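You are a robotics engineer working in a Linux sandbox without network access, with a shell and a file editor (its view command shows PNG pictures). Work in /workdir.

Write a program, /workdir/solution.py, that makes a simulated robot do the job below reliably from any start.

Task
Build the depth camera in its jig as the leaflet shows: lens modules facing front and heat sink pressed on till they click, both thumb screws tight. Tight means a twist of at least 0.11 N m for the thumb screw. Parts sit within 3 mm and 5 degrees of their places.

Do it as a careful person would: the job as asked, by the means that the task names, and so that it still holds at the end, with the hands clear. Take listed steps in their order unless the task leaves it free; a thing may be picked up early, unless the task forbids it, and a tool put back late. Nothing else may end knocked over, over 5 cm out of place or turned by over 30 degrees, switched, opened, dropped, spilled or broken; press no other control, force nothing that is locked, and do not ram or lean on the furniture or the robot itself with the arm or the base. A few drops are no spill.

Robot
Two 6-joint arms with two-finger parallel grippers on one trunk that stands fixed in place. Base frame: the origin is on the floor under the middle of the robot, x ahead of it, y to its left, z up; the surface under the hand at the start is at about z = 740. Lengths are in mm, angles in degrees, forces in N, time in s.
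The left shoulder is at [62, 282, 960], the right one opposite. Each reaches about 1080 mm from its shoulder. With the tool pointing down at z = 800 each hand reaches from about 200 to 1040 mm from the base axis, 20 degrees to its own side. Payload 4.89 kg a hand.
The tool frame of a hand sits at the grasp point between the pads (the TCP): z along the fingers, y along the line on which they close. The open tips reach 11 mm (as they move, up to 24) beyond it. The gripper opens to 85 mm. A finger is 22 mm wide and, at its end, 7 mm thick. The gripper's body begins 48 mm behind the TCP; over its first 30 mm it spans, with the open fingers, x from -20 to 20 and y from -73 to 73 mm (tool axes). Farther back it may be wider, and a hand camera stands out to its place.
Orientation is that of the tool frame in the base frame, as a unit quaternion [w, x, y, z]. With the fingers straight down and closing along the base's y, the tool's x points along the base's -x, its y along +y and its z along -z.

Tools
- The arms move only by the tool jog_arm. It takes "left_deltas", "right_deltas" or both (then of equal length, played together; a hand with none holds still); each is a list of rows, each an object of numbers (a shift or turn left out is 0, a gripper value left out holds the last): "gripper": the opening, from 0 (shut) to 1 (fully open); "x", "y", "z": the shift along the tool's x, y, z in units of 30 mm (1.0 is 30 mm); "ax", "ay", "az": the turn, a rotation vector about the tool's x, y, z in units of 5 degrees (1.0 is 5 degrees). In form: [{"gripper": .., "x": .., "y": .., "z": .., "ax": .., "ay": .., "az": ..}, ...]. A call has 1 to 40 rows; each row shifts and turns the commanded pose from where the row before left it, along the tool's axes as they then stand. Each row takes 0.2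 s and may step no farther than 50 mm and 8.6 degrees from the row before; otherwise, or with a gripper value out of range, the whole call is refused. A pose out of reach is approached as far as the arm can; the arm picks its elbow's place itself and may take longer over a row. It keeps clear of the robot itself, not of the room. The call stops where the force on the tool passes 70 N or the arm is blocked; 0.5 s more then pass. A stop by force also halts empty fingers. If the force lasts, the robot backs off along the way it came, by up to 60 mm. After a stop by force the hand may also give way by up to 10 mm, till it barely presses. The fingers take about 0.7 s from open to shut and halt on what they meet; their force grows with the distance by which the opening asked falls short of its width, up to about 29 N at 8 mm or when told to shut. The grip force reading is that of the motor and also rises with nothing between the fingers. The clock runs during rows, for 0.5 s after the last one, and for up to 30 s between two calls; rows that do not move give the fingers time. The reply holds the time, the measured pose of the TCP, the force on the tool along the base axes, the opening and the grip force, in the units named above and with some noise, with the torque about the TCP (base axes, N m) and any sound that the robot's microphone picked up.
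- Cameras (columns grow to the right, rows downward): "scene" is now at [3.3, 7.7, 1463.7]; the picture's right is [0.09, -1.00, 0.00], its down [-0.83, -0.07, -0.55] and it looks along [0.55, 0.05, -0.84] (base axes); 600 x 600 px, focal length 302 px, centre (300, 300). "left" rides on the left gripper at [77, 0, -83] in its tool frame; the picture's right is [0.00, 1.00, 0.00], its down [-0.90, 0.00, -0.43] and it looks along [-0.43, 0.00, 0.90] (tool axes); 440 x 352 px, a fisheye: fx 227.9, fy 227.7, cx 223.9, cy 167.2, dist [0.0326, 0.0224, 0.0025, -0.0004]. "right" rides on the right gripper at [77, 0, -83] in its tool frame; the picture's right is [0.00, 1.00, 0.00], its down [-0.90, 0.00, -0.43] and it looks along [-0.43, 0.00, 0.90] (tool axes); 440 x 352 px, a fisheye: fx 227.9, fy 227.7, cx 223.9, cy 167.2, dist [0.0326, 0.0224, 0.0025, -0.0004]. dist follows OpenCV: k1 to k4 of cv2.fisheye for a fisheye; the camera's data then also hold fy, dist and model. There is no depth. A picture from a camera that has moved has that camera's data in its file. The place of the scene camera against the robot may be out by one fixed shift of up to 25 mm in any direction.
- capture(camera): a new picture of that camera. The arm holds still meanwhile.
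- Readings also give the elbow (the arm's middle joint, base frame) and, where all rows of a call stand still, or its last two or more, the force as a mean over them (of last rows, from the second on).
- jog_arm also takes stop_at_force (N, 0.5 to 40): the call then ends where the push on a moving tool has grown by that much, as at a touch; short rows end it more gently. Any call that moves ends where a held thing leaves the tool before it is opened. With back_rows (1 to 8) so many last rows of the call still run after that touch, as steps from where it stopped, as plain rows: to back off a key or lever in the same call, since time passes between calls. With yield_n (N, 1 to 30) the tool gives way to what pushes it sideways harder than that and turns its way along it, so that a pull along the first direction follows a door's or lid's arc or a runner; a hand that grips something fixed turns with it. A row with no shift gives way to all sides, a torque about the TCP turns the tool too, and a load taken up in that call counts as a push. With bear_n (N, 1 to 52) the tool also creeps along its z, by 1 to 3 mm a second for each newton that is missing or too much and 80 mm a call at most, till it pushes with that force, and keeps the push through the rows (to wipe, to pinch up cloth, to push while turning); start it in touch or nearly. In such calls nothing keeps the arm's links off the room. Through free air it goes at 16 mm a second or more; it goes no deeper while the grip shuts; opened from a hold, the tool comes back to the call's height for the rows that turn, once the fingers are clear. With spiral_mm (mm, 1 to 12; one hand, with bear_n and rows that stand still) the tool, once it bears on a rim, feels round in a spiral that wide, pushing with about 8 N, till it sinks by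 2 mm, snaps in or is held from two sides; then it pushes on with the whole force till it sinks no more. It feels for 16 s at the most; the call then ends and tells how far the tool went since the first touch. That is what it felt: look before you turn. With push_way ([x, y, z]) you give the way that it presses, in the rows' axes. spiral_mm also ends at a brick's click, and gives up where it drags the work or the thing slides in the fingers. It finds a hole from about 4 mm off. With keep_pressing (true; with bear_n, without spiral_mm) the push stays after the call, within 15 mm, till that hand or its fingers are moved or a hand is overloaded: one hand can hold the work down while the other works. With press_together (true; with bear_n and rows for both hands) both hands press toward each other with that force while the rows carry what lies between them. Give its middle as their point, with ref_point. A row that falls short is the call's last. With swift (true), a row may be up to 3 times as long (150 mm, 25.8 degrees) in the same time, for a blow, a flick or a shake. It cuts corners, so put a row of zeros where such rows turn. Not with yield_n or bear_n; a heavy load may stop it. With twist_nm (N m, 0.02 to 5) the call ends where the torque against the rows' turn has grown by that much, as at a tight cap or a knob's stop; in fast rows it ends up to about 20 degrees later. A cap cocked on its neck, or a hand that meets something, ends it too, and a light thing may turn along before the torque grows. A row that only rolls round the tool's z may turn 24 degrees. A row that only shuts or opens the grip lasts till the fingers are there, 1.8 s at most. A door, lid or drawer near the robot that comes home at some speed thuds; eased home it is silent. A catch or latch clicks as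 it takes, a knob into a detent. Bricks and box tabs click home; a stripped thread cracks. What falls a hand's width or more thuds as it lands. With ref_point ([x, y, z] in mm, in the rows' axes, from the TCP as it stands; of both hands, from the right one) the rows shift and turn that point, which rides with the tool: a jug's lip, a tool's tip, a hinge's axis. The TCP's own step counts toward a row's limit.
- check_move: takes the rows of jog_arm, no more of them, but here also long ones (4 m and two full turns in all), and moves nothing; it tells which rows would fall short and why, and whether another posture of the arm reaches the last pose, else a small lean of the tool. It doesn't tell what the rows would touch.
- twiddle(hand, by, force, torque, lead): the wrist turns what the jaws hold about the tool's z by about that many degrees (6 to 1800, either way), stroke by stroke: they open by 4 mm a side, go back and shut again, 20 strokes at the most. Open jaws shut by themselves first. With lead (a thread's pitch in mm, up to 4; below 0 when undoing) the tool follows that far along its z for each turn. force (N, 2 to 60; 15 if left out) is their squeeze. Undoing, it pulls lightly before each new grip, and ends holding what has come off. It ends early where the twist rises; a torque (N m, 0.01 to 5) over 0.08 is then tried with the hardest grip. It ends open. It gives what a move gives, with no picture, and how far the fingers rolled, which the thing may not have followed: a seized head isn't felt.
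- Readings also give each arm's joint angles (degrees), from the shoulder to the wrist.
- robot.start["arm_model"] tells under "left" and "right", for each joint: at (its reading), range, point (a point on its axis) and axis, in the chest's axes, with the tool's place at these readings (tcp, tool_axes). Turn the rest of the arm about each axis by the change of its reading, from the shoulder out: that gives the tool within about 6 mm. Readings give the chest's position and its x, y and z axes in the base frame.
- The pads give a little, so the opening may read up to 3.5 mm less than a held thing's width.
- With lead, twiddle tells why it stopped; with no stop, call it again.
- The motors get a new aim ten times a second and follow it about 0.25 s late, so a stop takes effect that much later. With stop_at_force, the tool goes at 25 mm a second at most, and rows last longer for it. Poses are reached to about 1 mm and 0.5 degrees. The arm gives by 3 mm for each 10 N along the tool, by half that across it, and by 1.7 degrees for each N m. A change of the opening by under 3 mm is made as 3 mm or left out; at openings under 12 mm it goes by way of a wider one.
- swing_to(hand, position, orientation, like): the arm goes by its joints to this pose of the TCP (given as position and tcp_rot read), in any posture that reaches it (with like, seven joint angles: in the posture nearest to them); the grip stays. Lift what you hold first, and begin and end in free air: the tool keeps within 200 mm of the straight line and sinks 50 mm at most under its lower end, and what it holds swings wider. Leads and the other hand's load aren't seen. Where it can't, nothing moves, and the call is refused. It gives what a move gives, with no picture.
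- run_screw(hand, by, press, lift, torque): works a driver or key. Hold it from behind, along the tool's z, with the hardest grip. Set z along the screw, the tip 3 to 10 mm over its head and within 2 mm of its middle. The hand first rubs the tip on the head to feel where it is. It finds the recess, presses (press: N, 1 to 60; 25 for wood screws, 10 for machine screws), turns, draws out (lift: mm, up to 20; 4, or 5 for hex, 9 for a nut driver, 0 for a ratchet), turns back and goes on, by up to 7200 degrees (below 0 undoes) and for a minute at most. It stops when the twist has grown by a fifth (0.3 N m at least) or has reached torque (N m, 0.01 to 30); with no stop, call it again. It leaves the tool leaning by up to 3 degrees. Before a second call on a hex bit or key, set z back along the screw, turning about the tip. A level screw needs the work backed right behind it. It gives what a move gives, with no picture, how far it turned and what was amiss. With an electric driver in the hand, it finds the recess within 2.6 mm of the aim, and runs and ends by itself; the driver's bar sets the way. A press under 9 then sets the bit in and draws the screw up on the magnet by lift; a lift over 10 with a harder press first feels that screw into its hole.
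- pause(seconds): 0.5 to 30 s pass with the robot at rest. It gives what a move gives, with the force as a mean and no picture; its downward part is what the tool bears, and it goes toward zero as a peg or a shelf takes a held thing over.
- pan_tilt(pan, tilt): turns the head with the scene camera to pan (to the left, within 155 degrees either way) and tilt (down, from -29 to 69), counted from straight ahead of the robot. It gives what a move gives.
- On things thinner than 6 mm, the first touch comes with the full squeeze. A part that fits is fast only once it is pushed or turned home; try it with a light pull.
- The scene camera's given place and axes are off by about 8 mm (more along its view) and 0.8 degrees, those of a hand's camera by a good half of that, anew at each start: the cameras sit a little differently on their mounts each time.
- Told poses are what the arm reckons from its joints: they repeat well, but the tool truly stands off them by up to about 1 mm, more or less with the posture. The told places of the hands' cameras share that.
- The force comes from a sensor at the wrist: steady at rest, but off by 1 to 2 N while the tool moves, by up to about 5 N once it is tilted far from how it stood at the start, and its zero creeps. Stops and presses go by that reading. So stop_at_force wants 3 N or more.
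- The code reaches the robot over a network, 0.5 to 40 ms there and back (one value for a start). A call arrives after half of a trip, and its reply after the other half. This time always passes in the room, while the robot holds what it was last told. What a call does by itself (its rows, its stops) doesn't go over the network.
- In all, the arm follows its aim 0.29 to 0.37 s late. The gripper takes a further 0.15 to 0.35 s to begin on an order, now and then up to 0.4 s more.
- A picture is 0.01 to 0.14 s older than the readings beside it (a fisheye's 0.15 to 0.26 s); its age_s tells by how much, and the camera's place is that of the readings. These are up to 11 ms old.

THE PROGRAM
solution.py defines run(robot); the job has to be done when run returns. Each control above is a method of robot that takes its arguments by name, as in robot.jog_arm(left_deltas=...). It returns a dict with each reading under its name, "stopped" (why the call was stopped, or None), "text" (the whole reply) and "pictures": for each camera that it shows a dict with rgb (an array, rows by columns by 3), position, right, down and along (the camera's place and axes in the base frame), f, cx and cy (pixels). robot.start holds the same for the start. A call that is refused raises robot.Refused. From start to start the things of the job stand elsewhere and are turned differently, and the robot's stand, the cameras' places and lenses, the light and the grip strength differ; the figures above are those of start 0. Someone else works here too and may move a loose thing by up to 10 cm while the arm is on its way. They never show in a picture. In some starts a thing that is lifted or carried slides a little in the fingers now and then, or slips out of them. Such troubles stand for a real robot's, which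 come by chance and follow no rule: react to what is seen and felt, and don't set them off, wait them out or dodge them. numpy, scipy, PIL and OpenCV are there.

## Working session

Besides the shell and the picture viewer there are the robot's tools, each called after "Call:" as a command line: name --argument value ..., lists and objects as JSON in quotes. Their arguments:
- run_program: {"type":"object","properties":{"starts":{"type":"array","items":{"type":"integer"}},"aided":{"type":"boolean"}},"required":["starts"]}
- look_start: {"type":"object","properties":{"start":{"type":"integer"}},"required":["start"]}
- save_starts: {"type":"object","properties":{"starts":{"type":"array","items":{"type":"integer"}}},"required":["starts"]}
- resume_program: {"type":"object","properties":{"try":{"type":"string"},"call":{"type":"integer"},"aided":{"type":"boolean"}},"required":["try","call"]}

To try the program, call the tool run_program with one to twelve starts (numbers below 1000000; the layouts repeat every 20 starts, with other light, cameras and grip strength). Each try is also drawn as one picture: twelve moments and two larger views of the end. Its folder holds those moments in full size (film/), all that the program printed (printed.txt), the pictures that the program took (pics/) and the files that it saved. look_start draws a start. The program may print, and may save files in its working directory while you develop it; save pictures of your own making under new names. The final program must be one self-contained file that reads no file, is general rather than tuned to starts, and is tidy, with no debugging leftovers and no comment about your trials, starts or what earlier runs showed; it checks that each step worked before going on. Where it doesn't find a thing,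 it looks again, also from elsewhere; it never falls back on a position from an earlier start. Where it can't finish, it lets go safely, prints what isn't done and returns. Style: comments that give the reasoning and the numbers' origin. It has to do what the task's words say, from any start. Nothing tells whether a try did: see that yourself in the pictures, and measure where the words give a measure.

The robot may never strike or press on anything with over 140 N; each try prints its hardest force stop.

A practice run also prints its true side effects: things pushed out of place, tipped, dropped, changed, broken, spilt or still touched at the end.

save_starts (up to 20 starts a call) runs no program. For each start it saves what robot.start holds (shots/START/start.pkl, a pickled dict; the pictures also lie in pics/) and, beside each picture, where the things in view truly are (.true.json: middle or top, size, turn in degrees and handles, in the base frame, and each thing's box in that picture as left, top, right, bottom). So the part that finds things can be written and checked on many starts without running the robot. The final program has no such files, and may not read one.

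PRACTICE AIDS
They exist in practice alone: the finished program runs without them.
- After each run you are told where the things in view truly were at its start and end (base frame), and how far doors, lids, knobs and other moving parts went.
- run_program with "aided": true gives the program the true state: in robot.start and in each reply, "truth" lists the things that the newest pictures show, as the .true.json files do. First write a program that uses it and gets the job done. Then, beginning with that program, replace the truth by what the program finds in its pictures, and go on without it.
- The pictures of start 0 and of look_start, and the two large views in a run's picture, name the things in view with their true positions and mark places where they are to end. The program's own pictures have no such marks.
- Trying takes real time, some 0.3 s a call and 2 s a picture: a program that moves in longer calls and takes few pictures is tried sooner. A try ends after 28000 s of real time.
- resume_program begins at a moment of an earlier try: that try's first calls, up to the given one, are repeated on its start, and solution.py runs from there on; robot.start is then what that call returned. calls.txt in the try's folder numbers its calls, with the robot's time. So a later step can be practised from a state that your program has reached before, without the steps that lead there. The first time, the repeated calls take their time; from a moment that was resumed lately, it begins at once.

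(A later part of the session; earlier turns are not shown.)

Call:
run_program --starts '[22,23,26,27]'

```text
start 22: the program ran to its end; ended at 839 s after 500 calls; force stops 0; side effects: none; picture: runs/013_start22/film.png
truly, at the start (base frame, mm): circuit board middle [642.0, 176.0, 761.0], turned 53.0 degrees; face plate middle [586.0, -233.0, 761.0], turned -96.0 degrees; camera cover middle [721.0, -201.0, 755.0], turned -80.0 degrees; lens module middle [540.0, 153.0, 754.0], turned -98.0 degrees; lens module middle [573.0, 298.0, 754.0], turned -2.0 degrees; lens module middle [549.0, 217.0, 754.0], turned -98.0 degrees; heat sink middle [659.0, 268.0, 754.0], turned -98.0 degrees; thumb screw middle [661.0, -344.0, 763.0], turned 38.0 degrees; thumb screw middle [729.0, -332.0, 756.0], turned -98.0 degrees; parts pad middle [611.0, 209.0, 746.0], turned -98.0 degrees; parts pad middle [658.0, -271.0, 750.0], turned -96.0 degrees; black plug middle [630.0, 459.0, 746.0], turned -90.0 degrees; treat box lid flap middle [660.0, -439.0, 741.0], turned to 0.0 degrees (shut 90.0, open 0.0); black lead middle [537.0, 505.0, 743.0]; black plug middle [630.0, 551.0, 746.0], turned -90.0 degrees; camera case middle [695.0, -20.0, 768.0], turned -90.0 degrees
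truly, at the end (base frame, mm): circuit board middle [685.0, -20.0, 768.0], turned -90.0 degrees; face plate middle [636.0, -17.0, 802.0], turned -87.0 degrees; camera cover middle [721.0, -201.0, 755.0], turned -80.0 degrees; lens module middle [655.0, -20.0, 772.0], turned -90.0 degrees; lens module middle [655.0, -50.0, 772.0], turned -91.0 degrees; heat sink middle [712.0, -20.0, 771.0], turned -90.0 degrees; thumb screw middle [661.0, -344.0, 763.0], turned 38.0 degrees; thumb screw middle [729.0, -332.0, 756.0], turned -98.0 degrees; black lead middle [537.0, 505.0, 743.0]; treat box left lid wing middle [549.0, -537.0, 741.0], turned to 0.0 degrees (shut 90.0, open 0.0); treat box left back ear middle [540.0, -646.0, 741.0], turned to 0.0 degrees (shut 90.0, open 0.0); black plug middle [630.0, 459.0, 746.0], turned -90.0 degrees; black plug middle [630.0, 551.0, 746.0], turned -90.0 degrees; green plug middle [630.0, 590.0, 746.0], turned -90.0 degrees; treat box lid flap middle [660.0, -439.0, 741.0], turned to 0.0 degrees (shut 90.0, open 0.0); treat box lid middle [660.0, -540.0, 741.0], turned to 0.0 degrees (shut 90.0, open 0.0)
truly, parts that move: treat box lid flap turns from 90 (shut) to 0 (open) degrees: 0 at the start, 0 to 0 on the way, 0 at the end; treat box lid turns from 90 (shut) to 0 (open) degrees: 0 at the start, 0 to 0 on the way, 0 at the end; treat box right lid wing turns from 90 (shut) to 0 (open) degrees: 0 at the start, 0 to 0 on the way, 0 at the end; treat box left lid wing turns from 90 (shut) to 0 (open) degrees: 0 at the start, 0 to 0 on the way, 0 at the end; treat box left back ear turns from 90 (shut) to 0 (open) degrees: 0 at the start, 0 to 0 on the way, 0 at the end; treat box back wall turns from 90 (shut) to 0 (open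) degrees: -0 at the start, -0 to -0 on the way, -0 at the end; treat box right back ear turns from 90 (shut) to 0 (open) degrees: 0 at the start, 0 to 0 on the way, 0 at the end
roll 68 end [638.59, -19.99, 803.09] [127.26, -127.3, -0.0] lean 0 roll 66 room 39.7
hover face plate [-0.47, -0.65, 0.0] [0.0, 0.0, 0.36] share 0.64 paint 0.92
gripped 4.1 28.0 [ 1.07 -0.65 -0.09]
in hand face plate tight [0.08, 0.04, -0.01] [-0.04, -0.04, 0.08] 0.71 loose [1.39, 0.04, -1.35] [-0.04, -0.57, 0.09] 0.73 paint 0.78 gap 4.1
base [-0.5, -0.3, 0.01] [0.0, -0.0, 0.28] 0.40
   >> 767.9 stopped in row 5 (right hand): the force on the tool changed by as much as was asked; the commanded pose now lies on the row's line, as far along as the tool got
lowered 33.83 dxy [0.11 0.25] F [-0.3 -0.2  1. ]
   >> 783.1 the right tool went since the first touch: [-1.6, -0.7, -6.4]
   >> 783.1 stopped in row 2 (right hand): it sank and bears again, or is held from two sides; the commanded pose is now the measured one
spiral 26.93 dxy [-1.39 -0.25] F [-0.1  1.9  7.9]
   >> 784.3 stopped in row 3 (right hand): the force on the tool changed by as much as was asked; the commanded pose now lies on the row's line, as far along as the tool got
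The face plate: it stands 26.9 mm too high.
   >> None every row is in reach
   >> None every row is in reach
   >> None every row is in reach
make_out face plate [637. -21. 796.] -> [637.52, -32.61, 774.64] [-19.56, -16.45, -89.08] tilt 23 sure 0.64
   >> None every row is in reach
plan face plate cost 13 open 18 seating True pick [639.24, -13.49, 819.82] [113.48, -114.29, 21.11] lean 23 roll 65 end [638.59, -19.99, 803.09] [127.26, -127.3, -0.0] lean 0 roll 66 room 30.1
hover face plate [-0.29, -0.43, 0.11] [-0.0, 0.0, -0.0] share 0.74 paint 0.85
gripped 4.1 28.1 [-0.44 -0.28 -0.29]
in hand face plate tight [0.22, 0.04, 0.02] [0.02, 0.2, 0.02] 0.61 loose [0.71, 0.02, -0.65] [0.03, 0.97, 0.0] 0.62 paint 0.78 gap 4.1
base [-0.39, -0.03, 0.02] [0.0, -0.0, 0.22] 0.53
   >> 813.9 stopped in row 5 (right hand): the force on the tool changed by as much as was asked; the commanded pose now lies on the row's line, as far along as the tool got
lowered 33.88 dxy [-0.18  0.44] F [0.3 0.2 0.4]
   >> 831.1 the right tool went since the first touch: [-1.0, 3.0, -2.0]
spiral 31.58 dxy [-1.08  3.34] F [-0.2  0.4  7.8]
   >> 832.1 stopped in row 3 (right hand): the force on the tool changed by as much as was asked; the commanded pose now lies on the row's line, as far along as the tool got
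The face plate: it stands 31.6 mm too high.
Giving up: the face plate could not be fitted. Not fitted: face plate, cover, left thumb screw, right thumb screw.

start 23: the program ran to its end; ended at 858 s after 344 calls; force stops 0; side effects: none; picture: runs/013_start23/film.png
truly, at the start (base frame, mm): circuit board middle [594.0, 150.0, 760.0], turned -171.0 degrees; face plate middle [415.0, -259.0, 761.0], turned -88.0 degrees; camera cover middle [510.0, -225.0, 755.0], turned -52.0 degrees; lens module middle [433.0, 139.0, 754.0], turned 130.0 degrees; lens module middle [481.0, 305.0, 754.0], turned -107.0 degrees; lens module middle [462.0, 243.0, 754.0], turned -107.0 degrees; heat sink middle [560.0, 269.0, 754.0], turned 99.0 degrees; thumb screw middle [494.0, -361.0, 763.0], turned 92.0 degrees; thumb screw middle [541.0, -340.0, 756.0], turned -92.0 degrees; parts pad middle [522.0, 225.0, 746.0], turned -107.0 degrees; black plug middle [480.0, 459.0, 746.0], turned -90.0 degrees; parts pad middle [491.0, -286.0, 750.0], turned -88.0 degrees; black plug middle [480.0, 551.0, 746.0], turned -90.0 degrees; black lead middle [387.0, 505.0, 743.0]; camera leaflet middle [811.0, -59.0, 873.0], turned -91.0 degrees; camera case middle [545.0, -20.0, 768.0], turned -90.0 degrees
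truly, at the end (base frame, mm): circuit board middle [538.0, -21.0, 766.0], turned -89.0 degrees; face plate middle [489.0, -21.0, 770.0], turned -89.0 degrees; camera cover middle [546.0, -20.0, 793.0], turned -90.0 degrees; lens module middle [507.0, 9.0, 770.0], turned -89.0 degrees; lens module middle [508.0, -21.0, 770.0], turned -89.0 degrees; lens module middle [508.0, -51.0, 770.0], turned -89.0 degrees; heat sink middle [565.0, -20.0, 770.0], turned 91.0 degrees; thumb screw middle [593.0, -60.0, 792.0], turned -121.0 degrees; thumb screw middle [593.0, 20.0, 792.0], turned 115.0 degrees; black lead middle [387.0, 505.0, 743.0]; black plug middle [480.0, 459.0, 746.0], turned -90.0 degrees; treat box left lid wing middle [399.0, -537.0, 741.0], turned to 0.0 degrees (shut 90.0, open 0.0); black plug middle [480.0, 551.0, 746.0], turned -90.0 degrees; treat box lid flap middle [510.0, -439.0, 741.0], turned to 0.0 degrees (shut 90.0, open 0.0); treat box lid middle [510.0, -540.0, 741.0], turned to 0.0 degrees (shut 90.0, open 0.0); green plug middle [480.0, 590.0, 746.0], turned -90.0 degrees
truly, parts that move: treat box lid flap turns from 90 (shut) to 0 (open) degrees: 0 at the start, 0 to 0 on the way, 0 at the end; treat box lid turns from 90 (shut) to 0 (open) degrees: 0 at the start, 0 to 0 on the way, 0 at the end; treat box left lid wing turns from 90 (shut) to 0 (open) degrees: 0 at the start, 0 to 0 on the way, 0 at the end; treat box left back ear turns from 90 (shut) to 0 (open) degrees: 0 at the start, 0 to 0 on the way, 0 at the end; treat box back wall turns from 90 (shut) to 0 (open) degrees: -0 at the start, -0 to -0 on the way, -0 at the end; treat box right lid wing turns from 90 (shut) to 0 (open) degrees: 0 at the start, 0 to 0 on the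 way, 0 at the end
y as much as was asked; the commanded pose now lies on the row's line, as far along as the tool got
lowered 0.26 dxy [-0.56  0.19] F [-0.1 -0.2  0. ]
   >> 520.1 fingers rolled: 360.0
   >> 520.1 strokes: 4
twiddled z 31.30 dxy [-0.68  0.9 ] None [-0.28  0.2  -0.26]
   >> 583.1 fingers rolled: 1050.0
   >> 583.1 strokes: 7
twiddled z 29.40 dxy [ 0.52 -0.  ] None [-0.2   0.06 -0.33]
   >> 649.3 fingers rolled: 641.0
   >> 649.3 strokes: 7
   >> 649.3 stopped: the twist at the wrist rose to the torque asked for
twiddled z 28.50 dxy [0.52 0.8 ] the twist at the wrist rose to the torque asked for [-0.35 -0.35 -0.29]
   >> None every row is in reach
   >> None every row is in reach
confirm left thumb screw [0.05, 0.22, 0.52] [-0.0, 0.01, -0.0] beside 0.3 above 0.5 turned 0.0 share 0.73 paint 0.80
The left thumb screw is fitted.
   >> None every row is in reach
   >> None every row is in reach
   >> None every row is in reach
make_out right thumb screw [ 493. -361.  763.] -> [492.98, -360.93, 761.59] [0.0, -0.01, 0.0] tilt 0 sure 0.66
   >> None every row is in reach
plan right thumb screw cost 0 open 31.6 seating True pick [492.97, -360.93, 789.0] [23.49, 178.45, 0.01] lean 0 roll -5 end [592.13, -60.48, 817.41] [22.83, -178.55, -0.0] lean 0 roll -7 room 3.6
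hover right thumb screw [-0.22, 0.17, -0.0] [-0.0, -0.0, -0.0] share 0.62 paint 0.81
gripped 17.9 24.8 [-0.22 -0.15  0.18]
in hand right thumb screw tight [-0.5, -0.02, -0.01] [0.0, -0.04, 0.0] 0.51 loose [-1.02, -0.01, 0.72] [0.0, -1.78, 0.0] 0.54 paint 0.76 gap 17.9
base [-0.2, 0.93, 0.02] [-0.0, 0.0, 0.02] 0.80
   >> 696.8 stopped in row 10 (right hand): the force on the tool changed by as much as was asked; the commanded pose now lies on the row's line, as far along as the tool got
lowered 0.08 dxy [ 0.25 -0.11] F [-0.3 -0.6  0.8]
   >> 725.0 fingers rolled: 360.0
   >> 725.0 strokes: 4
twiddled z 31.40 dxy [1.12 0.2 ] None [ 0.12 -0.15 -0.39]
   >> 789.5 fingers rolled: 1040.0
   >> 789.5 strokes: 7
twiddled z 29.60 dxy [1.02 0.1 ] None [-0.62 -0.1  -0.03]
   >> 845.9 fingers rolled: 646.0
   >> 845.9 strokes: 6
   >> 845.9 stopped: the twist at the wrist rose to the torque asked for
twiddled z 29.00 dxy [1.62 1.2 ] the twist at the wrist rose to the torque asked for [-0.37  0.04 -0.41]
   >> None every row is in reach
   >> None every row is in reach
confirm right thumb screw [0.85, 0.29, 0.16] [-0.01, -0.03, -0.0] beside 1.0 above 0.2 turned 0.0 share 0.75 paint 0.77
The right thumb screw is fitted.

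start 26: the program ran to its end; ended at 849 s after 324 calls; force stops 0; side effects: none; picture: runs/013_start26/film.png
truly, at the start (base frame, mm): circuit board middle [459.0, 175.0, 753.0], turned -63.0 degrees; face plate middle [451.0, -81.0, 761.0], turned -95.0 degrees; camera cover middle [606.0, -52.0, 754.0], turned -19.0 degrees; lens module middle [510.0, 325.0, 754.0], turned -95.0 degrees; lens module middle [521.0, 455.0, 754.0], turned -95.0 degrees; lens module middle [515.0, 390.0, 754.0], turned -95.0 degrees; heat sink middle [623.0, 446.0, 754.0], turned -95.0 degrees; thumb screw middle [517.0, -192.0, 763.0], turned 85.0 degrees; thumb screw middle [576.0, -197.0, 763.0], turned 85.0 degrees; parts pad middle [523.0, -117.0, 750.0], turned -95.0 degrees; camera case middle [595.0, 130.0, 768.0], turned -90.0 degrees; parts pad middle [578.0, 385.0, 746.0], turned -95.0 degrees; black plug middle [530.0, 609.0, 746.0], turned -90.0 degrees; camera leaflet middle [824.0, 98.0, 873.0], turned -93.0 degrees; treat box lid flap middle [560.0, -289.0, 741.0], turned to 0.0 degrees (shut 90.0, open 0.0); black plug middle [530.0, 701.0, 746.0], turned -90.0 degrees
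truly, at the end (base frame, mm): circuit board middle [587.0, 129.0, 766.0], turned -90.0 degrees; face plate middle [539.0, 129.0, 770.0], turned -90.0 degrees; camera cover middle [595.0, 130.0, 793.0], turned -90.0 degrees; lens module middle [558.0, 160.0, 770.0], turned -90.0 degrees; lens module middle [558.0, 130.0, 770.0], turned -90.0 degrees; lens module middle [558.0, 100.0, 770.0], turned -91.0 degrees; heat sink middle [614.0, 129.0, 770.0], turned -90.0 degrees; thumb screw middle [643.0, 90.0, 792.0], turned -143.0 degrees; thumb screw middle [643.0, 170.0, 792.0], turned -142.0 degrees; treat box left back ear middle [440.0, -496.0, 741.0], turned to 0.0 degrees (shut 90.0, open 0.0); treat box left lid wing middle [449.0, -387.0, 741.0], turned to 0.0 degrees (shut 90.0, open 0.0); treat box left side middle [439.0, -607.0, 741.0], turned to 0.0 degrees (shut 90.0, open 0.0); treat box back wall middle [560.0, -496.0, 741.0], turned to -0.0 degrees (shut 90.0, open 0.0); black plug middle [530.0, 609.0, 746.0], turned -90.0 degrees; treat box lid middle [560.0, -390.0, 741.0], turned to 0.0 degrees (shut 90.0, open 0.0); black lead middle [437.0, 655.0, 743.0]
truly, parts that move: treat box lid flap turns from 90 (shut) to 0 (open) degrees: 0 at the start, 0 to 0 on the way, 0 at the end; treat box lid turns from 90 (shut) to 0 (open) degrees: 0 at the start, 0 to 0 on the way, 0 at the end; treat box right lid wing turns from 90 (shut) to 0 (open) degrees: 0 at the start, 0 to 0 on the way, 0 at the end; treat box left back ear turns from 90 (shut) to 0 (open) degrees: 0 at the start, 0 to 0 on the way, 0 at the end; treat box left lid wing turns from 90 (shut) to 0 (open) degrees: 0 at the start, 0 to 0 on the way, 0 at the end; treat box left side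 turns from 90 (shut) to 0 (open) degrees: 0 at the start, 0 to 0 on the way, 0 at the end; treat box back wall turns from 90 (shut) to 0 (open) degrees: -0 at the start, -0 to -0 on the way, -0 at the end
h as was asked; the commanded pose now lies on the row's line, as far along as the tool got
lowered 0.15 dxy [-0.26 -0.45] F [ 0.  -0.1  1.4]
   >> 509.2 fingers rolled: 360.0
   >> 509.2 strokes: 4
twiddled z 30.65 dxy [-0.04 -0.98] None [ 0.05 -0.53 -0.2 ]
   >> 574.9 fingers rolled: 1050.0
   >> 574.9 strokes: 7
twiddled z 29.15 dxy [-0.14 -0.88] None [ 0.06 -0.26 -0.64]
   >> 634.5 fingers rolled: 641.0
   >> 634.5 strokes: 6
   >> 634.5 stopped: the twist at the wrist rose to the torque asked for
twiddled z 27.45 dxy [-0.64 -0.98] the twist at the wrist rose to the torque asked for [ 0.09  0.   -0.25]
   >> None every row is in reach
   >> None every row is in reach
confirm left thumb screw [-0.22, -0.61, 0.29] [-0.01, -0.03, 0.0] beside 0.6 above 0.3 turned 0.0 share 0.71 paint 0.78
The left thumb screw is fitted.
   >> None every row is in reach
   >> None every row is in reach
   >> None every row is in reach
make_out right thumb screw [ 517. -193.  761.] -> [516.72, -192.4, 761.09] [-0.0, -0.0, -0.0] tilt 0 sure 0.59
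   >> None every row is in reach
plan right thumb screw cost 2 open 31.6 seating True pick [516.72, -192.4, 788.49] [-23.49, 178.46, -0.0] lean 0 roll 4 end [644.12, 90.61, 817.41] [47.45, -173.63, -0.0] lean 0 roll -1 room 3.1
hover right thumb screw [0.31, 0.1, -0.0] [0.0, -0.0, -0.0] share 0.68 paint 0.79
gripped 18.0 28.2 [ 0.29 -0.29  0.13]
in hand right thumb screw tight [-0.28, -0.06, -0.0] [0.0, -0.02, 0.0] 0.55 loose [-0.99, -0.08, 0.95] [0.01, -1.81, 0.0] 0.58 paint 0.71 gap 18.0
base [0.26, -0.14, 0.01] [-0.0, -0.0, 0.09] 0.78
   >> 682.2 stopped in row 11 (right hand): the force on the tool changed by as much as was asked; the commanded pose now lies on the row's line, as far along as the tool got
lowered -0.06 dxy [ 0.   -0.32] F [0.1 0.  1.4]
   >> 711.6 fingers rolled: 360.0
   >> 711.6 strokes: 4
twiddled z 31.05 dxy [-0.33 -0.69] None [ 0.2  -0.4  -0.36]
   >> 776.8 fingers rolled: 1050.0
   >> 776.8 strokes: 7
twiddled z 29.05 dxy [-0.83 -0.99] None [-0.26  0.01 -0.17]
   >> 835.6 fingers rolled: 641.0
   >> 835.6 strokes: 6
   >> 835.6 stopped: the twist at the wrist rose to the torque asked for
twiddled z 28.55 dxy [-1.13 -0.79] the twist at the wrist rose to the torque asked for [ 0.23 -0.51 -0.63]
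   >> None every row is in reach
   >> None every row is in reach
confirm right thumb screw [-0.85, -0.98, -0.2] [0.0, -0.01, 0.0] beside 1.2 above -0.2 turned 0.0 share 0.76 paint 0.82
The right thumb screw is fitted.

start 27: the program ran to its end; ended at 847 s after 339 calls; force stops 0; side effects: none; picture: runs/013_start27/film.png
truly, at the start (base frame, mm): circuit board middle [521.0, 80.0, 748.0], turned -52.0 degrees; face plate middle [621.0, -153.0, 761.0], turned -93.0 degrees; camera cover middle [724.0, -159.0, 755.0], turned -93.0 degrees; lens module middle [616.0, 242.0, 754.0], turned -52.0 degrees; lens module middle [535.0, 344.0, 754.0], turned -52.0 degrees; lens module middle [576.0, 293.0, 754.0], turned -52.0 degrees; heat sink middle [616.0, 408.0, 754.0], turned -52.0 degrees; thumb screw middle [711.0, -256.0, 756.0], turned 10.0 degrees; thumb screw middle [750.0, -266.0, 763.0], turned 87.0 degrees; parts pad middle [694.0, -187.0, 750.0], turned -93.0 degrees; treat box lid flap middle [660.0, -339.0, 741.0], turned to 0.0 degrees (shut 90.0, open 0.0); camera case middle [695.0, 80.0, 768.0], turned -90.0 degrees; parts pad middle [625.0, 332.0, 746.0], turned -52.0 degrees; treat box left lid wing middle [549.0, -437.0, 741.0], turned to 0.0 degrees (shut 90.0, open 0.0); treat box lid middle [660.0, -440.0, 741.0], turned to 0.0 degrees (shut 90.0, open 0.0); treat box right lid wing middle [771.0, -437.0, 741.0], turned to 0.0 degrees (shut 90.0, open 0.0)
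truly, at the end (base frame, mm): circuit board middle [687.0, 80.0, 766.0], turned -90.0 degrees; face plate middle [638.0, 79.0, 770.0], turned -90.0 degrees; camera cover middle [695.0, 80.0, 793.0], turned -90.0 degrees; lens module middle [657.0, 110.0, 770.0], turned -90.0 degrees; lens module middle [657.0, 80.0, 770.0], turned -90.0 degrees; lens module middle [657.0, 50.0, 770.0], turned -90.0 degrees; heat sink middle [714.0, 80.0, 770.0], turned -89.0 degrees; thumb screw middle [743.0, 120.0, 792.0], turned 143.0 degrees; thumb screw middle [743.0, 40.0, 792.0], turned -131.0 degrees; treat box left lid wing middle [549.0, -437.0, 741.0], turned to 0.0 degrees (shut 90.0, open 0.0); treat box left back ear middle [540.0, -546.0, 741.0], turned to 0.0 degrees (shut 90.0, open 0.0); black lead middle [537.0, 605.0, 743.0]; treat box left side middle [539.0, -657.0, 741.0], turned to 0.0 degrees (shut 90.0, open 0.0); black plug middle [630.0, 559.0, 746.0], turned -90.0 degrees; treat box lid middle [660.0, -440.0, 741.0], turned to 0.0 degrees (shut 90.0, open 0.0); treat box back wall middle [660.0, -546.0, 741.0], turned to -0.0 degrees (shut 90.0, open 0.0)
truly, parts that move: treat box lid flap turns from 90 (shut) to 0 (open) degrees: 0 at the start, 0 to 0 on the way, 0 at the end; treat box left lid wing turns from 90 (shut) to 0 (open) degrees: 0 at the start, 0 to 0 on the way, 0 at the end; treat box lid turns from 90 (shut) to 0 (open) degrees: 0 at the start, 0 to 0 on the way, 0 at the end; treat box right lid wing turns from 90 (shut) to 0 (open) degrees: 0 at the start, 0 to 0 on the way, 0 at the end; treat box left back ear turns from 90 (shut) to 0 (open) degrees: 0 at the start, 0 to 0 on the way, 0 at the end; treat box left side turns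 from 90 (shut) to 0 (open) degrees: 0 at the start, 0 to 0 on the way, 0 at the end; treat box back wall turns from 90 (shut) to 0 (open) degrees: -0 at the start, -0 to -0 on the way, -0 at the end; treat box right back ear turns from 90 (shut) to 0 (open) degrees: 0 at the start, 0 to 0 on the way, 0 at the end
anged by as much as was asked; the commanded pose now lies on the row's line, as far along as the tool got
lowered 0.61 dxy [0.36 0.02] F [-0.  -0.6  0.7]
   >> 512.0 fingers rolled: 360.0
   >> 512.0 strokes: 4
twiddled z 31.65 dxy [-0.33 -0.24] None [ 0.4  -0.17  0.32]
   >> 575.3 fingers rolled: 1050.0
   >> 575.3 strokes: 7
twiddled z 30.35 dxy [ 0.07 -0.04] None [0.14 0.11 0.61]
   >> 640.1 fingers rolled: 620.0
   >> 640.1 strokes: 7
   >> 640.1 stopped: the twist at the wrist rose to the torque asked for
twiddled z 29.35 dxy [-0.13 -0.64] the twist at the wrist rose to the torque asked for [0.6  0.23 0.22]
   >> None every row is in reach
   >> None every row is in reach
confirm left thumb screw [-0.03, -0.71, 0.42] [-0.0, -0.01, 0.0] beside 0.6 above 0.4 turned 0.0 share 0.69 paint 0.69
The left thumb screw is fitted.
   >> None every row is in reach
   >> None every row is in reach
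   >> None every row is in reach
make_out right thumb screw [ 750. -266.  763.] -> [750.33, -265.61, 760.76] [0.0, -0.0, 0.0] tilt 0 sure 0.63
   >> None every row is in reach
plan right thumb screw cost 3 open 31.6 seating True pick [750.33, -265.61, 788.17] [-0.0, 180.0, 0.0] lean 0 roll -2 end [742.92, 40.16, 817.41] [46.87, -173.79, -0.0] lean 0 roll 6 room 2.8
hover right thumb screw [-0.1, -0.11, -0.0] [-0.0, -0.0, 0.0] share 0.55 paint 0.66
gripped 18.0 30.8 [ 0.48 -0.39  0.96]
in hand right thumb screw tight [-0.42, 0.02, -0.01] [0.0, -0.02, 0.0] 0.43 loose [-2.8, 0.01, 2.98] [-0.0, -2.2, -0.0] 0.54 paint 0.66 gap 18.0
base [-0.02, 0.49, 0.01] [-0.0, 0.0, -0.05] 0.70
   >> 685.8 stopped in row 10 (right hand): the force on the tool changed by as much as was asked; the commanded pose now lies on the row's line, as far along as the tool got
lowered 0.04 dxy [-0.29  0.11] F [ 0.5 -0.   0.2]
   >> 713.9 fingers rolled: 360.0
   >> 713.9 strokes: 4
twiddled z 31.15 dxy [-0.39 -0.34] None [0.08 0.42 0.12]
   >> 776.9 fingers rolled: 1060.0
   >> 776.9 strokes: 7
twiddled z 30.35 dxy [ 0.41 -1.04] None [ 0.24 -0.03  0.39]
   >> 834.2 fingers rolled: 625.0
   >> 834.2 strokes: 6
   >> 834.2 stopped: the twist at the wrist rose to the torque asked for
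twiddled z 29.85 dxy [-0.19 -1.14] the twist at the wrist rose to the torque asked for [ 0.41 -0.42  0.27]
   >> None every row is in reach
   >> None every row is in reach
confirm right thumb screw [-0.57, -0.4, 0.0] [-0.01, -0.01, 0.0] beside 0.6 above 0.0 turned 0.0 share 0.70 paint 0.69
The right thumb screw is fitted.
```

```bash
cd /workdir && ls runs | tail -5 && grep -v "every row is in reach" runs/013_start22/printed.txt | cut -c1-230 | head -90
```

```text
012_start19
013_start22
013_start23
013_start26
013_start27
right calib [694.69, -20.01, 749.61] [-0.05, 0.2, -90.01] 0.6471379977411198 [-0.36, -0.95, 7.05] [-0.47, 0.67, 0.14]
left calib [695.25, -19.36, 749.66] [0.04, -0.11, -89.97] 0.7345839744670084 [1.97, 5.63, -0.59] [-0.44, 0.03, 0.11]
sightings circuit board [(1.25, [642.0, 176.0, 761.0]), (-0.3, [608.0, 579.0, 771.0])]
sightings red lens module [(1.48, [542.0, 152.0, 754.0])]
sightings yellow lens module [(1.11, [572.0, 298.0, 755.0]), (-0.18, [757.0, 2.0, 756.0]), (-0.17, [746.0, 11.0, 781.0]), (-0.46, [752.0, -48.0, 767.0])]
sightings blue lens module [(1.05, [550.0, 215.0, 755.0])]
sightings face plate [(0.85, [584.0, -234.0, 759.0])]
sightings cover [(0.9, [721.0, -201.0, 756.0]), (0.33, [917.0, -196.0, 764.0]), (0.22, [946.0, -74.0, 764.0])]
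sightings left thumb screw [(1.31, [730.0, -332.0, 754.0]), (0.97, [661.0, -345.0, 761.0]), (0.13, [875.0, -84.0, 752.0])]
sightings right thumb screw [(0.97, [661.0, -345.0, 761.0]), (0.82, [730.0, -332.0, 754.0]), (0.01, [871.0, -83.0, 752.0])]
sightings heat sink [(1.32, [657.0, 266.0, 748.0]), (0.64, [635.0, 182.0, 762.0]), (-0.13, [835.0, 105.0, 750.0]), (-0.01, [585.0, 454.0, 750.0]), (0.16, [621.0, 27.0, 751.0])]
make_out circuit board [642. 176. 761.] -> [641.47, 176.24, 753.19] [-0.01, -0.0, 53.2] tilt 0 sure 0.76
make_out red lens module [542. 152. 754.] -> [542.12, 152.42, 744.4] [0.0, -0.0, -97.54] tilt 0 sure 0.81
make_out blue lens module [550. 215. 755.] -> [550.65, 216.88, 744.78] [-0.0, -0.0, -97.71] tilt 0 sure 0.58
make_out heat sink [657. 266. 748.] -> [660.99, 269.18, 740.35] [0.0, -0.0, -97.49] tilt 0 sure 0.72
plan circuit board cost 5 open 26 seating True pick [638.26, 178.64, 783.68] [-80.6, 160.94, -0.01] lean 0 roll 64 end [691.69, -20.01, 788.5] [127.3, 127.26, 0.0] lean 0 roll -65 room 6.2
hover circuit board [-0.04, -0.44, 0.01] [-0.0, 0.0, -0.05] share 0.83 paint 0.64
gripped 11.8 32.1 [ 0.19 -0.23  0.73]
in hand circuit board tight [-0.39, -0.07, -0.31] [0.04, 0.06, -0.17] 0.74 loose [-0.16, -0.03, -0.77] [-0.01, -0.08, -0.17] 0.77 paint 0.64 gap 11.8
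base [-0.83, -0.18, -0.0] [-0.0, -0.0, 0.02] 0.84
   >> 100.5 stopped in row 9 (left hand): the force on the tool changed by as much as was asked; the commanded pose now lies on the row's line, as far along as the tool got
lowered 0.74 dxy [-0.14  0.1 ] F [ 0.  -0.3  1. ]
confirm circuit board [-0.79, 1.49, -0.83] [0.44, -0.71, -0.01] beside 1.7 above -0.8 turned 0.8 share 0.67 paint 0.53
The circuit board is fitted.
make_out red lens module [540. 153. 754.] -> [542.46, 152.16, 744.75] [0.0, -0.0, -97.6] tilt 0 sure 0.66
plan red lens module cost 6 open 35.6 seating True pick [539.69, 152.53, 775.0] [135.44, 118.56, 0.0] lean 0 roll -83 end [659.39, 10.8, 790.26] [127.31, 127.24, 0.0] lean 0 roll -66 room 5.8
hover red lens module [-0.52, -0.04, 0.0] [0.0, 0.0, -0.13] share 0.88 paint 0.92
gripped 21.5 31.8 [0.12 0.06 0.99]
in hand red lens module tight [-0.8, -0.11, -0.07] [0.01, 0.26, -0.04] 0.81 loose [-0.3, -0.06, -0.89] [0.02, 0.52, -0.05] 0.82 paint 0.84 gap 21.5
base [-0.45, -0.55, 0.01] [0.0, -0.0, 0.1] 0.66
   >> 140.0 stopped in row 7 (left hand): the force on the tool changed by as much as was asked; the commanded pose now lies on the row's line, as far along as the tool got
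lowered 0.13 dxy [-0.77  0.04] F [ 0.  -0.1  0.8]
   press z 791.33 F [ 0.  -0.1  0.8]
   press z 791.13 F [-1.3  0.6  6.4]
   press z 790.93 F [-3.6  1.7 12.8]
   >> 143.7 heard: snap
   press z 789.83 F [-5.6  0.9 17.3]
confirm red lens module [-1.08, -0.04, -0.02] [0.99, -0.54, -0.02] beside 1.2 above -0.1 turned 1.1 share 0.62 paint 0.62
The red lens module is fitted.
make_out yellow lens module [572. 298. 755.] -> [572.51, 300.79, 744.67] [-0.0, -0.0, -2.13] tilt 0 sure 0.66
plan yellow lens module cost 3 open 35.6 seating True pick [572.41, 297.99, 774.92] [3.35, 179.96, -0.0] lean 0 roll -3 end [659.37, -19.2, 790.26] [127.31, 127.24, 0.0] lean 0 roll -64 room 5.6
hover yellow lens module [-0.56, -0.1, -0.0] [-0.0, 0.0, -0.2] share 0.83 paint 0.72
gripped 21.8 32.7 [0.26 0.32 0.94]
in hand yellow lens module tight [0.15, -0.14, -0.01] [-0.04, 0.18, 0.01] 0.57 loose [1.99, -0.24, -3.26] [-0.09, 0.06, 0.05] 0.70 paint 0.75 gap 21.8
base [-0.99, -0.49, 0.01] [0.0, -0.0, -0.12] 0.65
   >> 184.4 stopped in row 3 (left hand): the force on the tool changed by as much as was asked; the commanded pose now lies on the row's line, as far along as the tool got
lowered 3.83 dxy [0.18 0.35] F [-0.2  0.2  0.5]
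   >> 194.8 the left tool went since the first touch: [-5.0, -1.5, -1.5]
   >> 194.8 stopped in row 2 (left hand): it sank and bears again, or is held from two sides; the commanded pose is now the measured one
spiral 2.33 dxy [-4.82 -1.15] F [-0.9  0.3  7.3]
   >> 195.8 stopped in row 3 (left hand): the force on the tool changed by as much as was asked; the commanded pose now lies on the row's line, as far along as the tool got
The yellow lens module: it stands 2.3 mm too high.
make_out yellow lens module [655. -21. 770.] -> [659.11, -19.92, 782.26] [-126.43, -128.12, -0.01] tilt 180 sure 0.40
sightings yellow lens module [(-0.2, [630.0, 734.0, 751.0]), (-0.39, [662.0, -31.0, 761.0])]
make_out yellow lens module [630. 734. 751.] -> [621.81, 742.76, 745.23] [23.73, 27.1, 5.97] tilt 36 sure 0.15
make_out yellow lens module [662. -31. 761.] -> [659.41, -20.49, 761.74] [-0.0, 0.0, -89.78] tilt 0 sure 0.66
plan yellow lens module cost 10 open 28.6 seating True pick [656.61, -20.5, 792.0] [-127.03, -127.52, 0.01] lean 0 roll -64 end [659.37, -19.2, 790.26] [127.31, 127.24, 0.0] lean 0 roll -64 room 3.5
hover yellow lens module [-1.31, -0.51, -0.0] [0.0, 0.0, -0.03] share 0.67 paint 0.80
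gripped 21.5 31.7 [0.4 0.7 0.8]
in hand yellow lens module tight [-1.5, -0.16, -0.11] [-0.06, 0.13, 0.02] 0.79 loose [-1.23, -0.13, -0.63] [-0.04, 0.37, 0.01] 0.81 paint 0.74 gap 21.5
base [0.28, -0.43, 0.0] [0.0, -0.0, -0.02] 0.42
   >> 273.2 stopped in row 5 (left hand): the force on the tool changed by as much as was asked; the commanded pose now lies on the row's line, as far along as the tool got
lowered 2.88 dxy [-0.61 -0.25] F [ 0.6 -0.1  0. ]
   >> 284.9 the left tool went since the first touch: [-0.4, -0.2, -1.8]
   >> 284.9 stopped in row 2 (left hand): it sank and bears again, or is held from two sides; the commanded pose is now the measured one
spiral 0.88 dxy [-0.51 -0.55] F [0.3 0.1 7.2]
   press z 792.03 F [0.3 0.1 7.2]
   press z 791.93 F [-2.  -0.3  5.7]
   press z 791.73 F [-3.9  0.9 12.1]
   >> 288.6 heard: snap
   press z 790.93 F [-6.5  2.5 16.8]
confirm yellow lens module [1.14, -0.28, 0.0] [0.95, -0.31, -0.39] beside 1.2 above -0.0 turned 1.1 share 0.66 paint 0.70
The yellow lens module is fitted.
make_out blue lens module [548. 217. 754.] -> [550.97, 216.95, 744.86] [-0.0, -0.01, -97.74] tilt 0 sure 0.66
plan blue lens module cost 6 open 35.6 seating True pick [548.2, 217.33, 775.11] [135.58, 118.39, -0.01] lean 0 roll -90 end [659.35, -49.2, 790.26] [127.31, 127.24, 0.0] lean 0 roll -62 room 5.9
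hover blue lens module [-0.37, 0.13, -0.0] [-0.0, -0.0, -0.07] share 0.88 paint 0.81
gripped 21.5 31.9 [0.35 0.8  0.86]
in hand blue lens module tight [-1.74, -0.25, -0.12] [-0.07, 0.13, 0.04] 0.69 loose [-0.6, -0.14, -2.07] [-0.07, -0.29, 0.06] 0.75 paint 0.71 gap 21.5
base [0.59, -0.04, 0.01] [0.0, 0.0, 0.08] 0.69
   >> 330.6 stopped in row 6 (left hand): the force on the tool changed by as much as was asked; the commanded pose now lies on the row's line, as far along as the tool got
lowered 1.58 dxy [0.09 0.08] F [-0.4  0.1  1.2]
   >> 341.5 the left tool went since the first touch: [-1.2, 0.0, -1.9]
   >> 341.5 stopped in row 2 (left hand): it sank and bears again, or is held from two sides; the commanded pose is now the measured one
spiral -0.32 dxy [-1.01  0.18] F [-0.3 -0.1  7.9]
   press z 790.83 F [-0.3 -0.1  7.9]
   press z 790.73 F [-2.3  0.8  6.6]
   press z 790.53 F [-4.   1.7 12.7]
   press z 790.43 F [-5.7  2.7 19. ]
   >> 346.3 heard: snap
   press z 789.13 F [-9.5  3.8 23.5]
```

View /workdir/runs/013_start22/film.png

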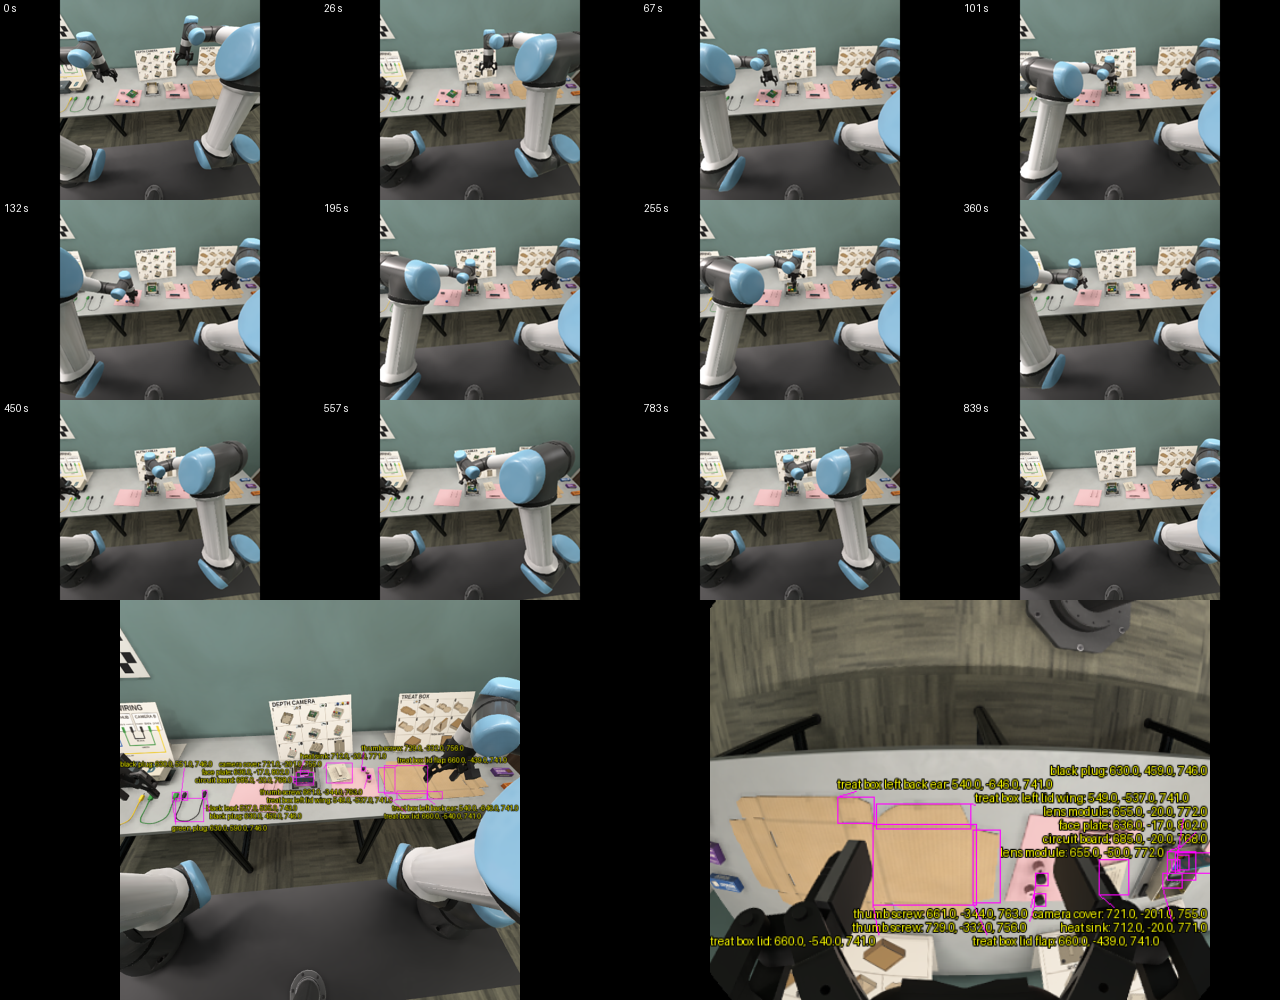

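```bash
cd /workdir && grep -v "every row is in reach" runs/013_start22/printed.txt | cut -c1-200 | sed -n 91,150p | grep -v "stopped in row"
```

```text
confirm blue lens module [-0.31, 0.22, -0.59] [0.73, 0.11, -0.86] beside 0.3 above -0.6 turned 1.1 share 0.54 paint 0.74
The blue lens module is fitted.
make_out heat sink [661. 269. 749.] -> [658.72, 268.1, 745.12] [0.0, 0.0, -97.47] tilt 0 sure 0.82
plan heat sink cost 1 open 50 seating True pick [658.72, 268.1, 775.24] [11.72, 179.62, 0.0] lean 0 roll -6 end [716.17, -19.23, 790.12] [0.05, 180.0, 0.0] lean 0 roll 24 room 7.0
hover heat sink [-0.29, -0.07, -0.0] [-0.0, -0.0, 0.01] share 0.85 paint 0.25
gripped 35.9 31.7 [0.65 0.17 0.76]
in hand heat sink tight [0.68, -0.0, 0.06] [0.06, 0.18, -0.09] 0.85 loose [0.34, 0.0, 0.54] [0.06, 0.35, -0.09] 0.85 paint 0.09 gap 35.9
base [-0.76, -0.75, 0.0] [0.0, 0.0, -0.07] 0.59
lowered 1.64 dxy [-0.02 -0.04] F [ 0.1 -0.4  1.3]
   >> 392.8 the left tool went since the first touch: [-3.0, -3.6, 0.3]
spiral 1.84 dxy [-3.12 -3.44] F [-0.9 -0.2  7.7]
   press z 793.03 F [-0.9 -0.2  7.7]
   press z 792.83 F [0.  2.8 5.9]
   press z 792.53 F [-1.8  1.8 11.2]
   press z 792.23 F [-0.8  2.1 14.7]
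   >> 397.6 heard: snap
   press z 791.03 F [-4.   6.6 19.7]
confirm heat sink [0.72, -0.05, -0.33] [-0.21, 0.28, 0.35] beside 0.8 above -0.3 turned 0.5 share 0.77 paint 0.86
The heat sink is fitted.
make_out face plate [ 584. -234.  759.] -> [586.57, -233.65, 745.28] [-0.0, 0.0, -96.04] tilt 0 sure 0.38
sightings face plate [(0.87, [589.0, -233.0, 757.0])]
make_out face plate [ 589. -233.  757.] -> [586.0, -233.43, 746.3] [-0.0, -0.0, -96.0] tilt 0 sure 0.50
make_out cover [ 721. -201.  756.] -> [714.57, -202.81, 765.76] [-20.68, 15.46, 85.96] tilt 23 sure 0.00
plan face plate cost 6 open 18 seating True pick [585.99, -233.43, 795.39] [120.45, -133.76, 0.0] lean 0 roll 78 end [638.59, -19.99, 803.09] [127.26, -127.3, -0.0] lean 0 roll 66 room 18.0
hover face plate [0.01, -0.41, -0.0] [-0.0, -0.0, 0.1] share 0.74 paint 0.83
gripped 4.1 28.6 [ 0.47 -0.31 -0.25]
in hand face plate tight [0.17, -0.19, -0.0] [0.06, 0.04, -0.17] 0.60 loose [5.19, -0.18, -2.34] [-0.0, -0.46, -0.05] 0.65 paint 0.77 gap 4.1
base [0.01, -0.32, -0.01] [-0.0, 0.0, 0.17] 0.68
lowered 31.63 dxy [ 0.34 -0.81] F [-0.1  0.1  0.6]
   >> 463.3 the right tool went since the first touch: [-1.3, -3.6, -6.8]
spiral 24.53 dxy [-0.56 -4.31] F [-0.3  1.4  7.2]
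The face plate: it stands 24.5 mm too high.
make_out face plate [637. -24. 794.] -> [634.34, -27.79, 771.96] [-17.51, -4.31, -90.21] tilt 16 sure 0.39
sightings face plate [(0.28, [644.0, -10.0, 768.0])]
make_out face plate [644. -10. 768.] -> [638.16, -26.04, 772.97] [-10.29, -10.94, -89.24] tilt 14 sure 0.49
plan face plate cost 9 open 18 seating True pick [637.78, -14.55, 820.7] [120.6, -119.95, 14.7] lean 14 roll 66 end [638.59, -19.99, 803.09] [127.26, -127.3, -0.0] lean 0 roll 66 room 32.0
hover face plate [0.12, -0.14, -0.03] [0.07, 0.0, 0.29] share 0.55 paint 0.90
gripped 4.1 28.3 [-0.1  -0.15 -0.75]
in hand face plate tight [-0.1, -0.12, -0.01] [0.05, -0.01, -0.13] 0.57 loose [-0.46, -0.11, -1.08] [0.05, -1.09, -0.12] 0.59 paint 0.78 gap 4.1
base [0.01, -0.55, 0.0] [0.0, 0.0, 0.2] 0.42
make_out face plate [639. -20. 809.] -> [638.71, -10.99, 777.11] [20.12, 18.72, -89.02] tilt 25 sure 0.48
sightings face plate [(0.7, [641.0, -20.0, 779.0])]
make_out face plate [641. -20. 779.] -> [639.04, -14.18, 775.55] [21.95, 19.29, -88.06] tilt 26 sure 0.52
plan face plate cost 15 open 18 seating True pick [637.67, -35.94, 819.54] [-112.2, 111.79, 24.49] lean 26 roll 68 end [638.59, -19.99, 803.09] [127.26, -127.3, -0.0] lean 0 roll 66 room 29.7
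hover face plate [0.18, -0.39, 0.1] [0.15, -0.01, -0.3] share 0.70 paint 0.87
gripped 4.1 28.1 [ 2.   -0.21  0.09]
in hand face plate tight [-0.17, -0.08, -0.01] [-0.04, -0.07, 0.01] 0.58 loose [-0.6, -0.07, -0.73] [-0.05, 1.32, 0.01] 0.63 paint 0.76 gap 4.1
base [0.13, -0.14, 0.0] [0.0, 0.0, 0.15] 0.41
make_out face plate [638. -21. 807.] -> [638.3, -16.02, 772.78] [19.94, 17.37, -87.15] tilt 24 sure 0.56
```

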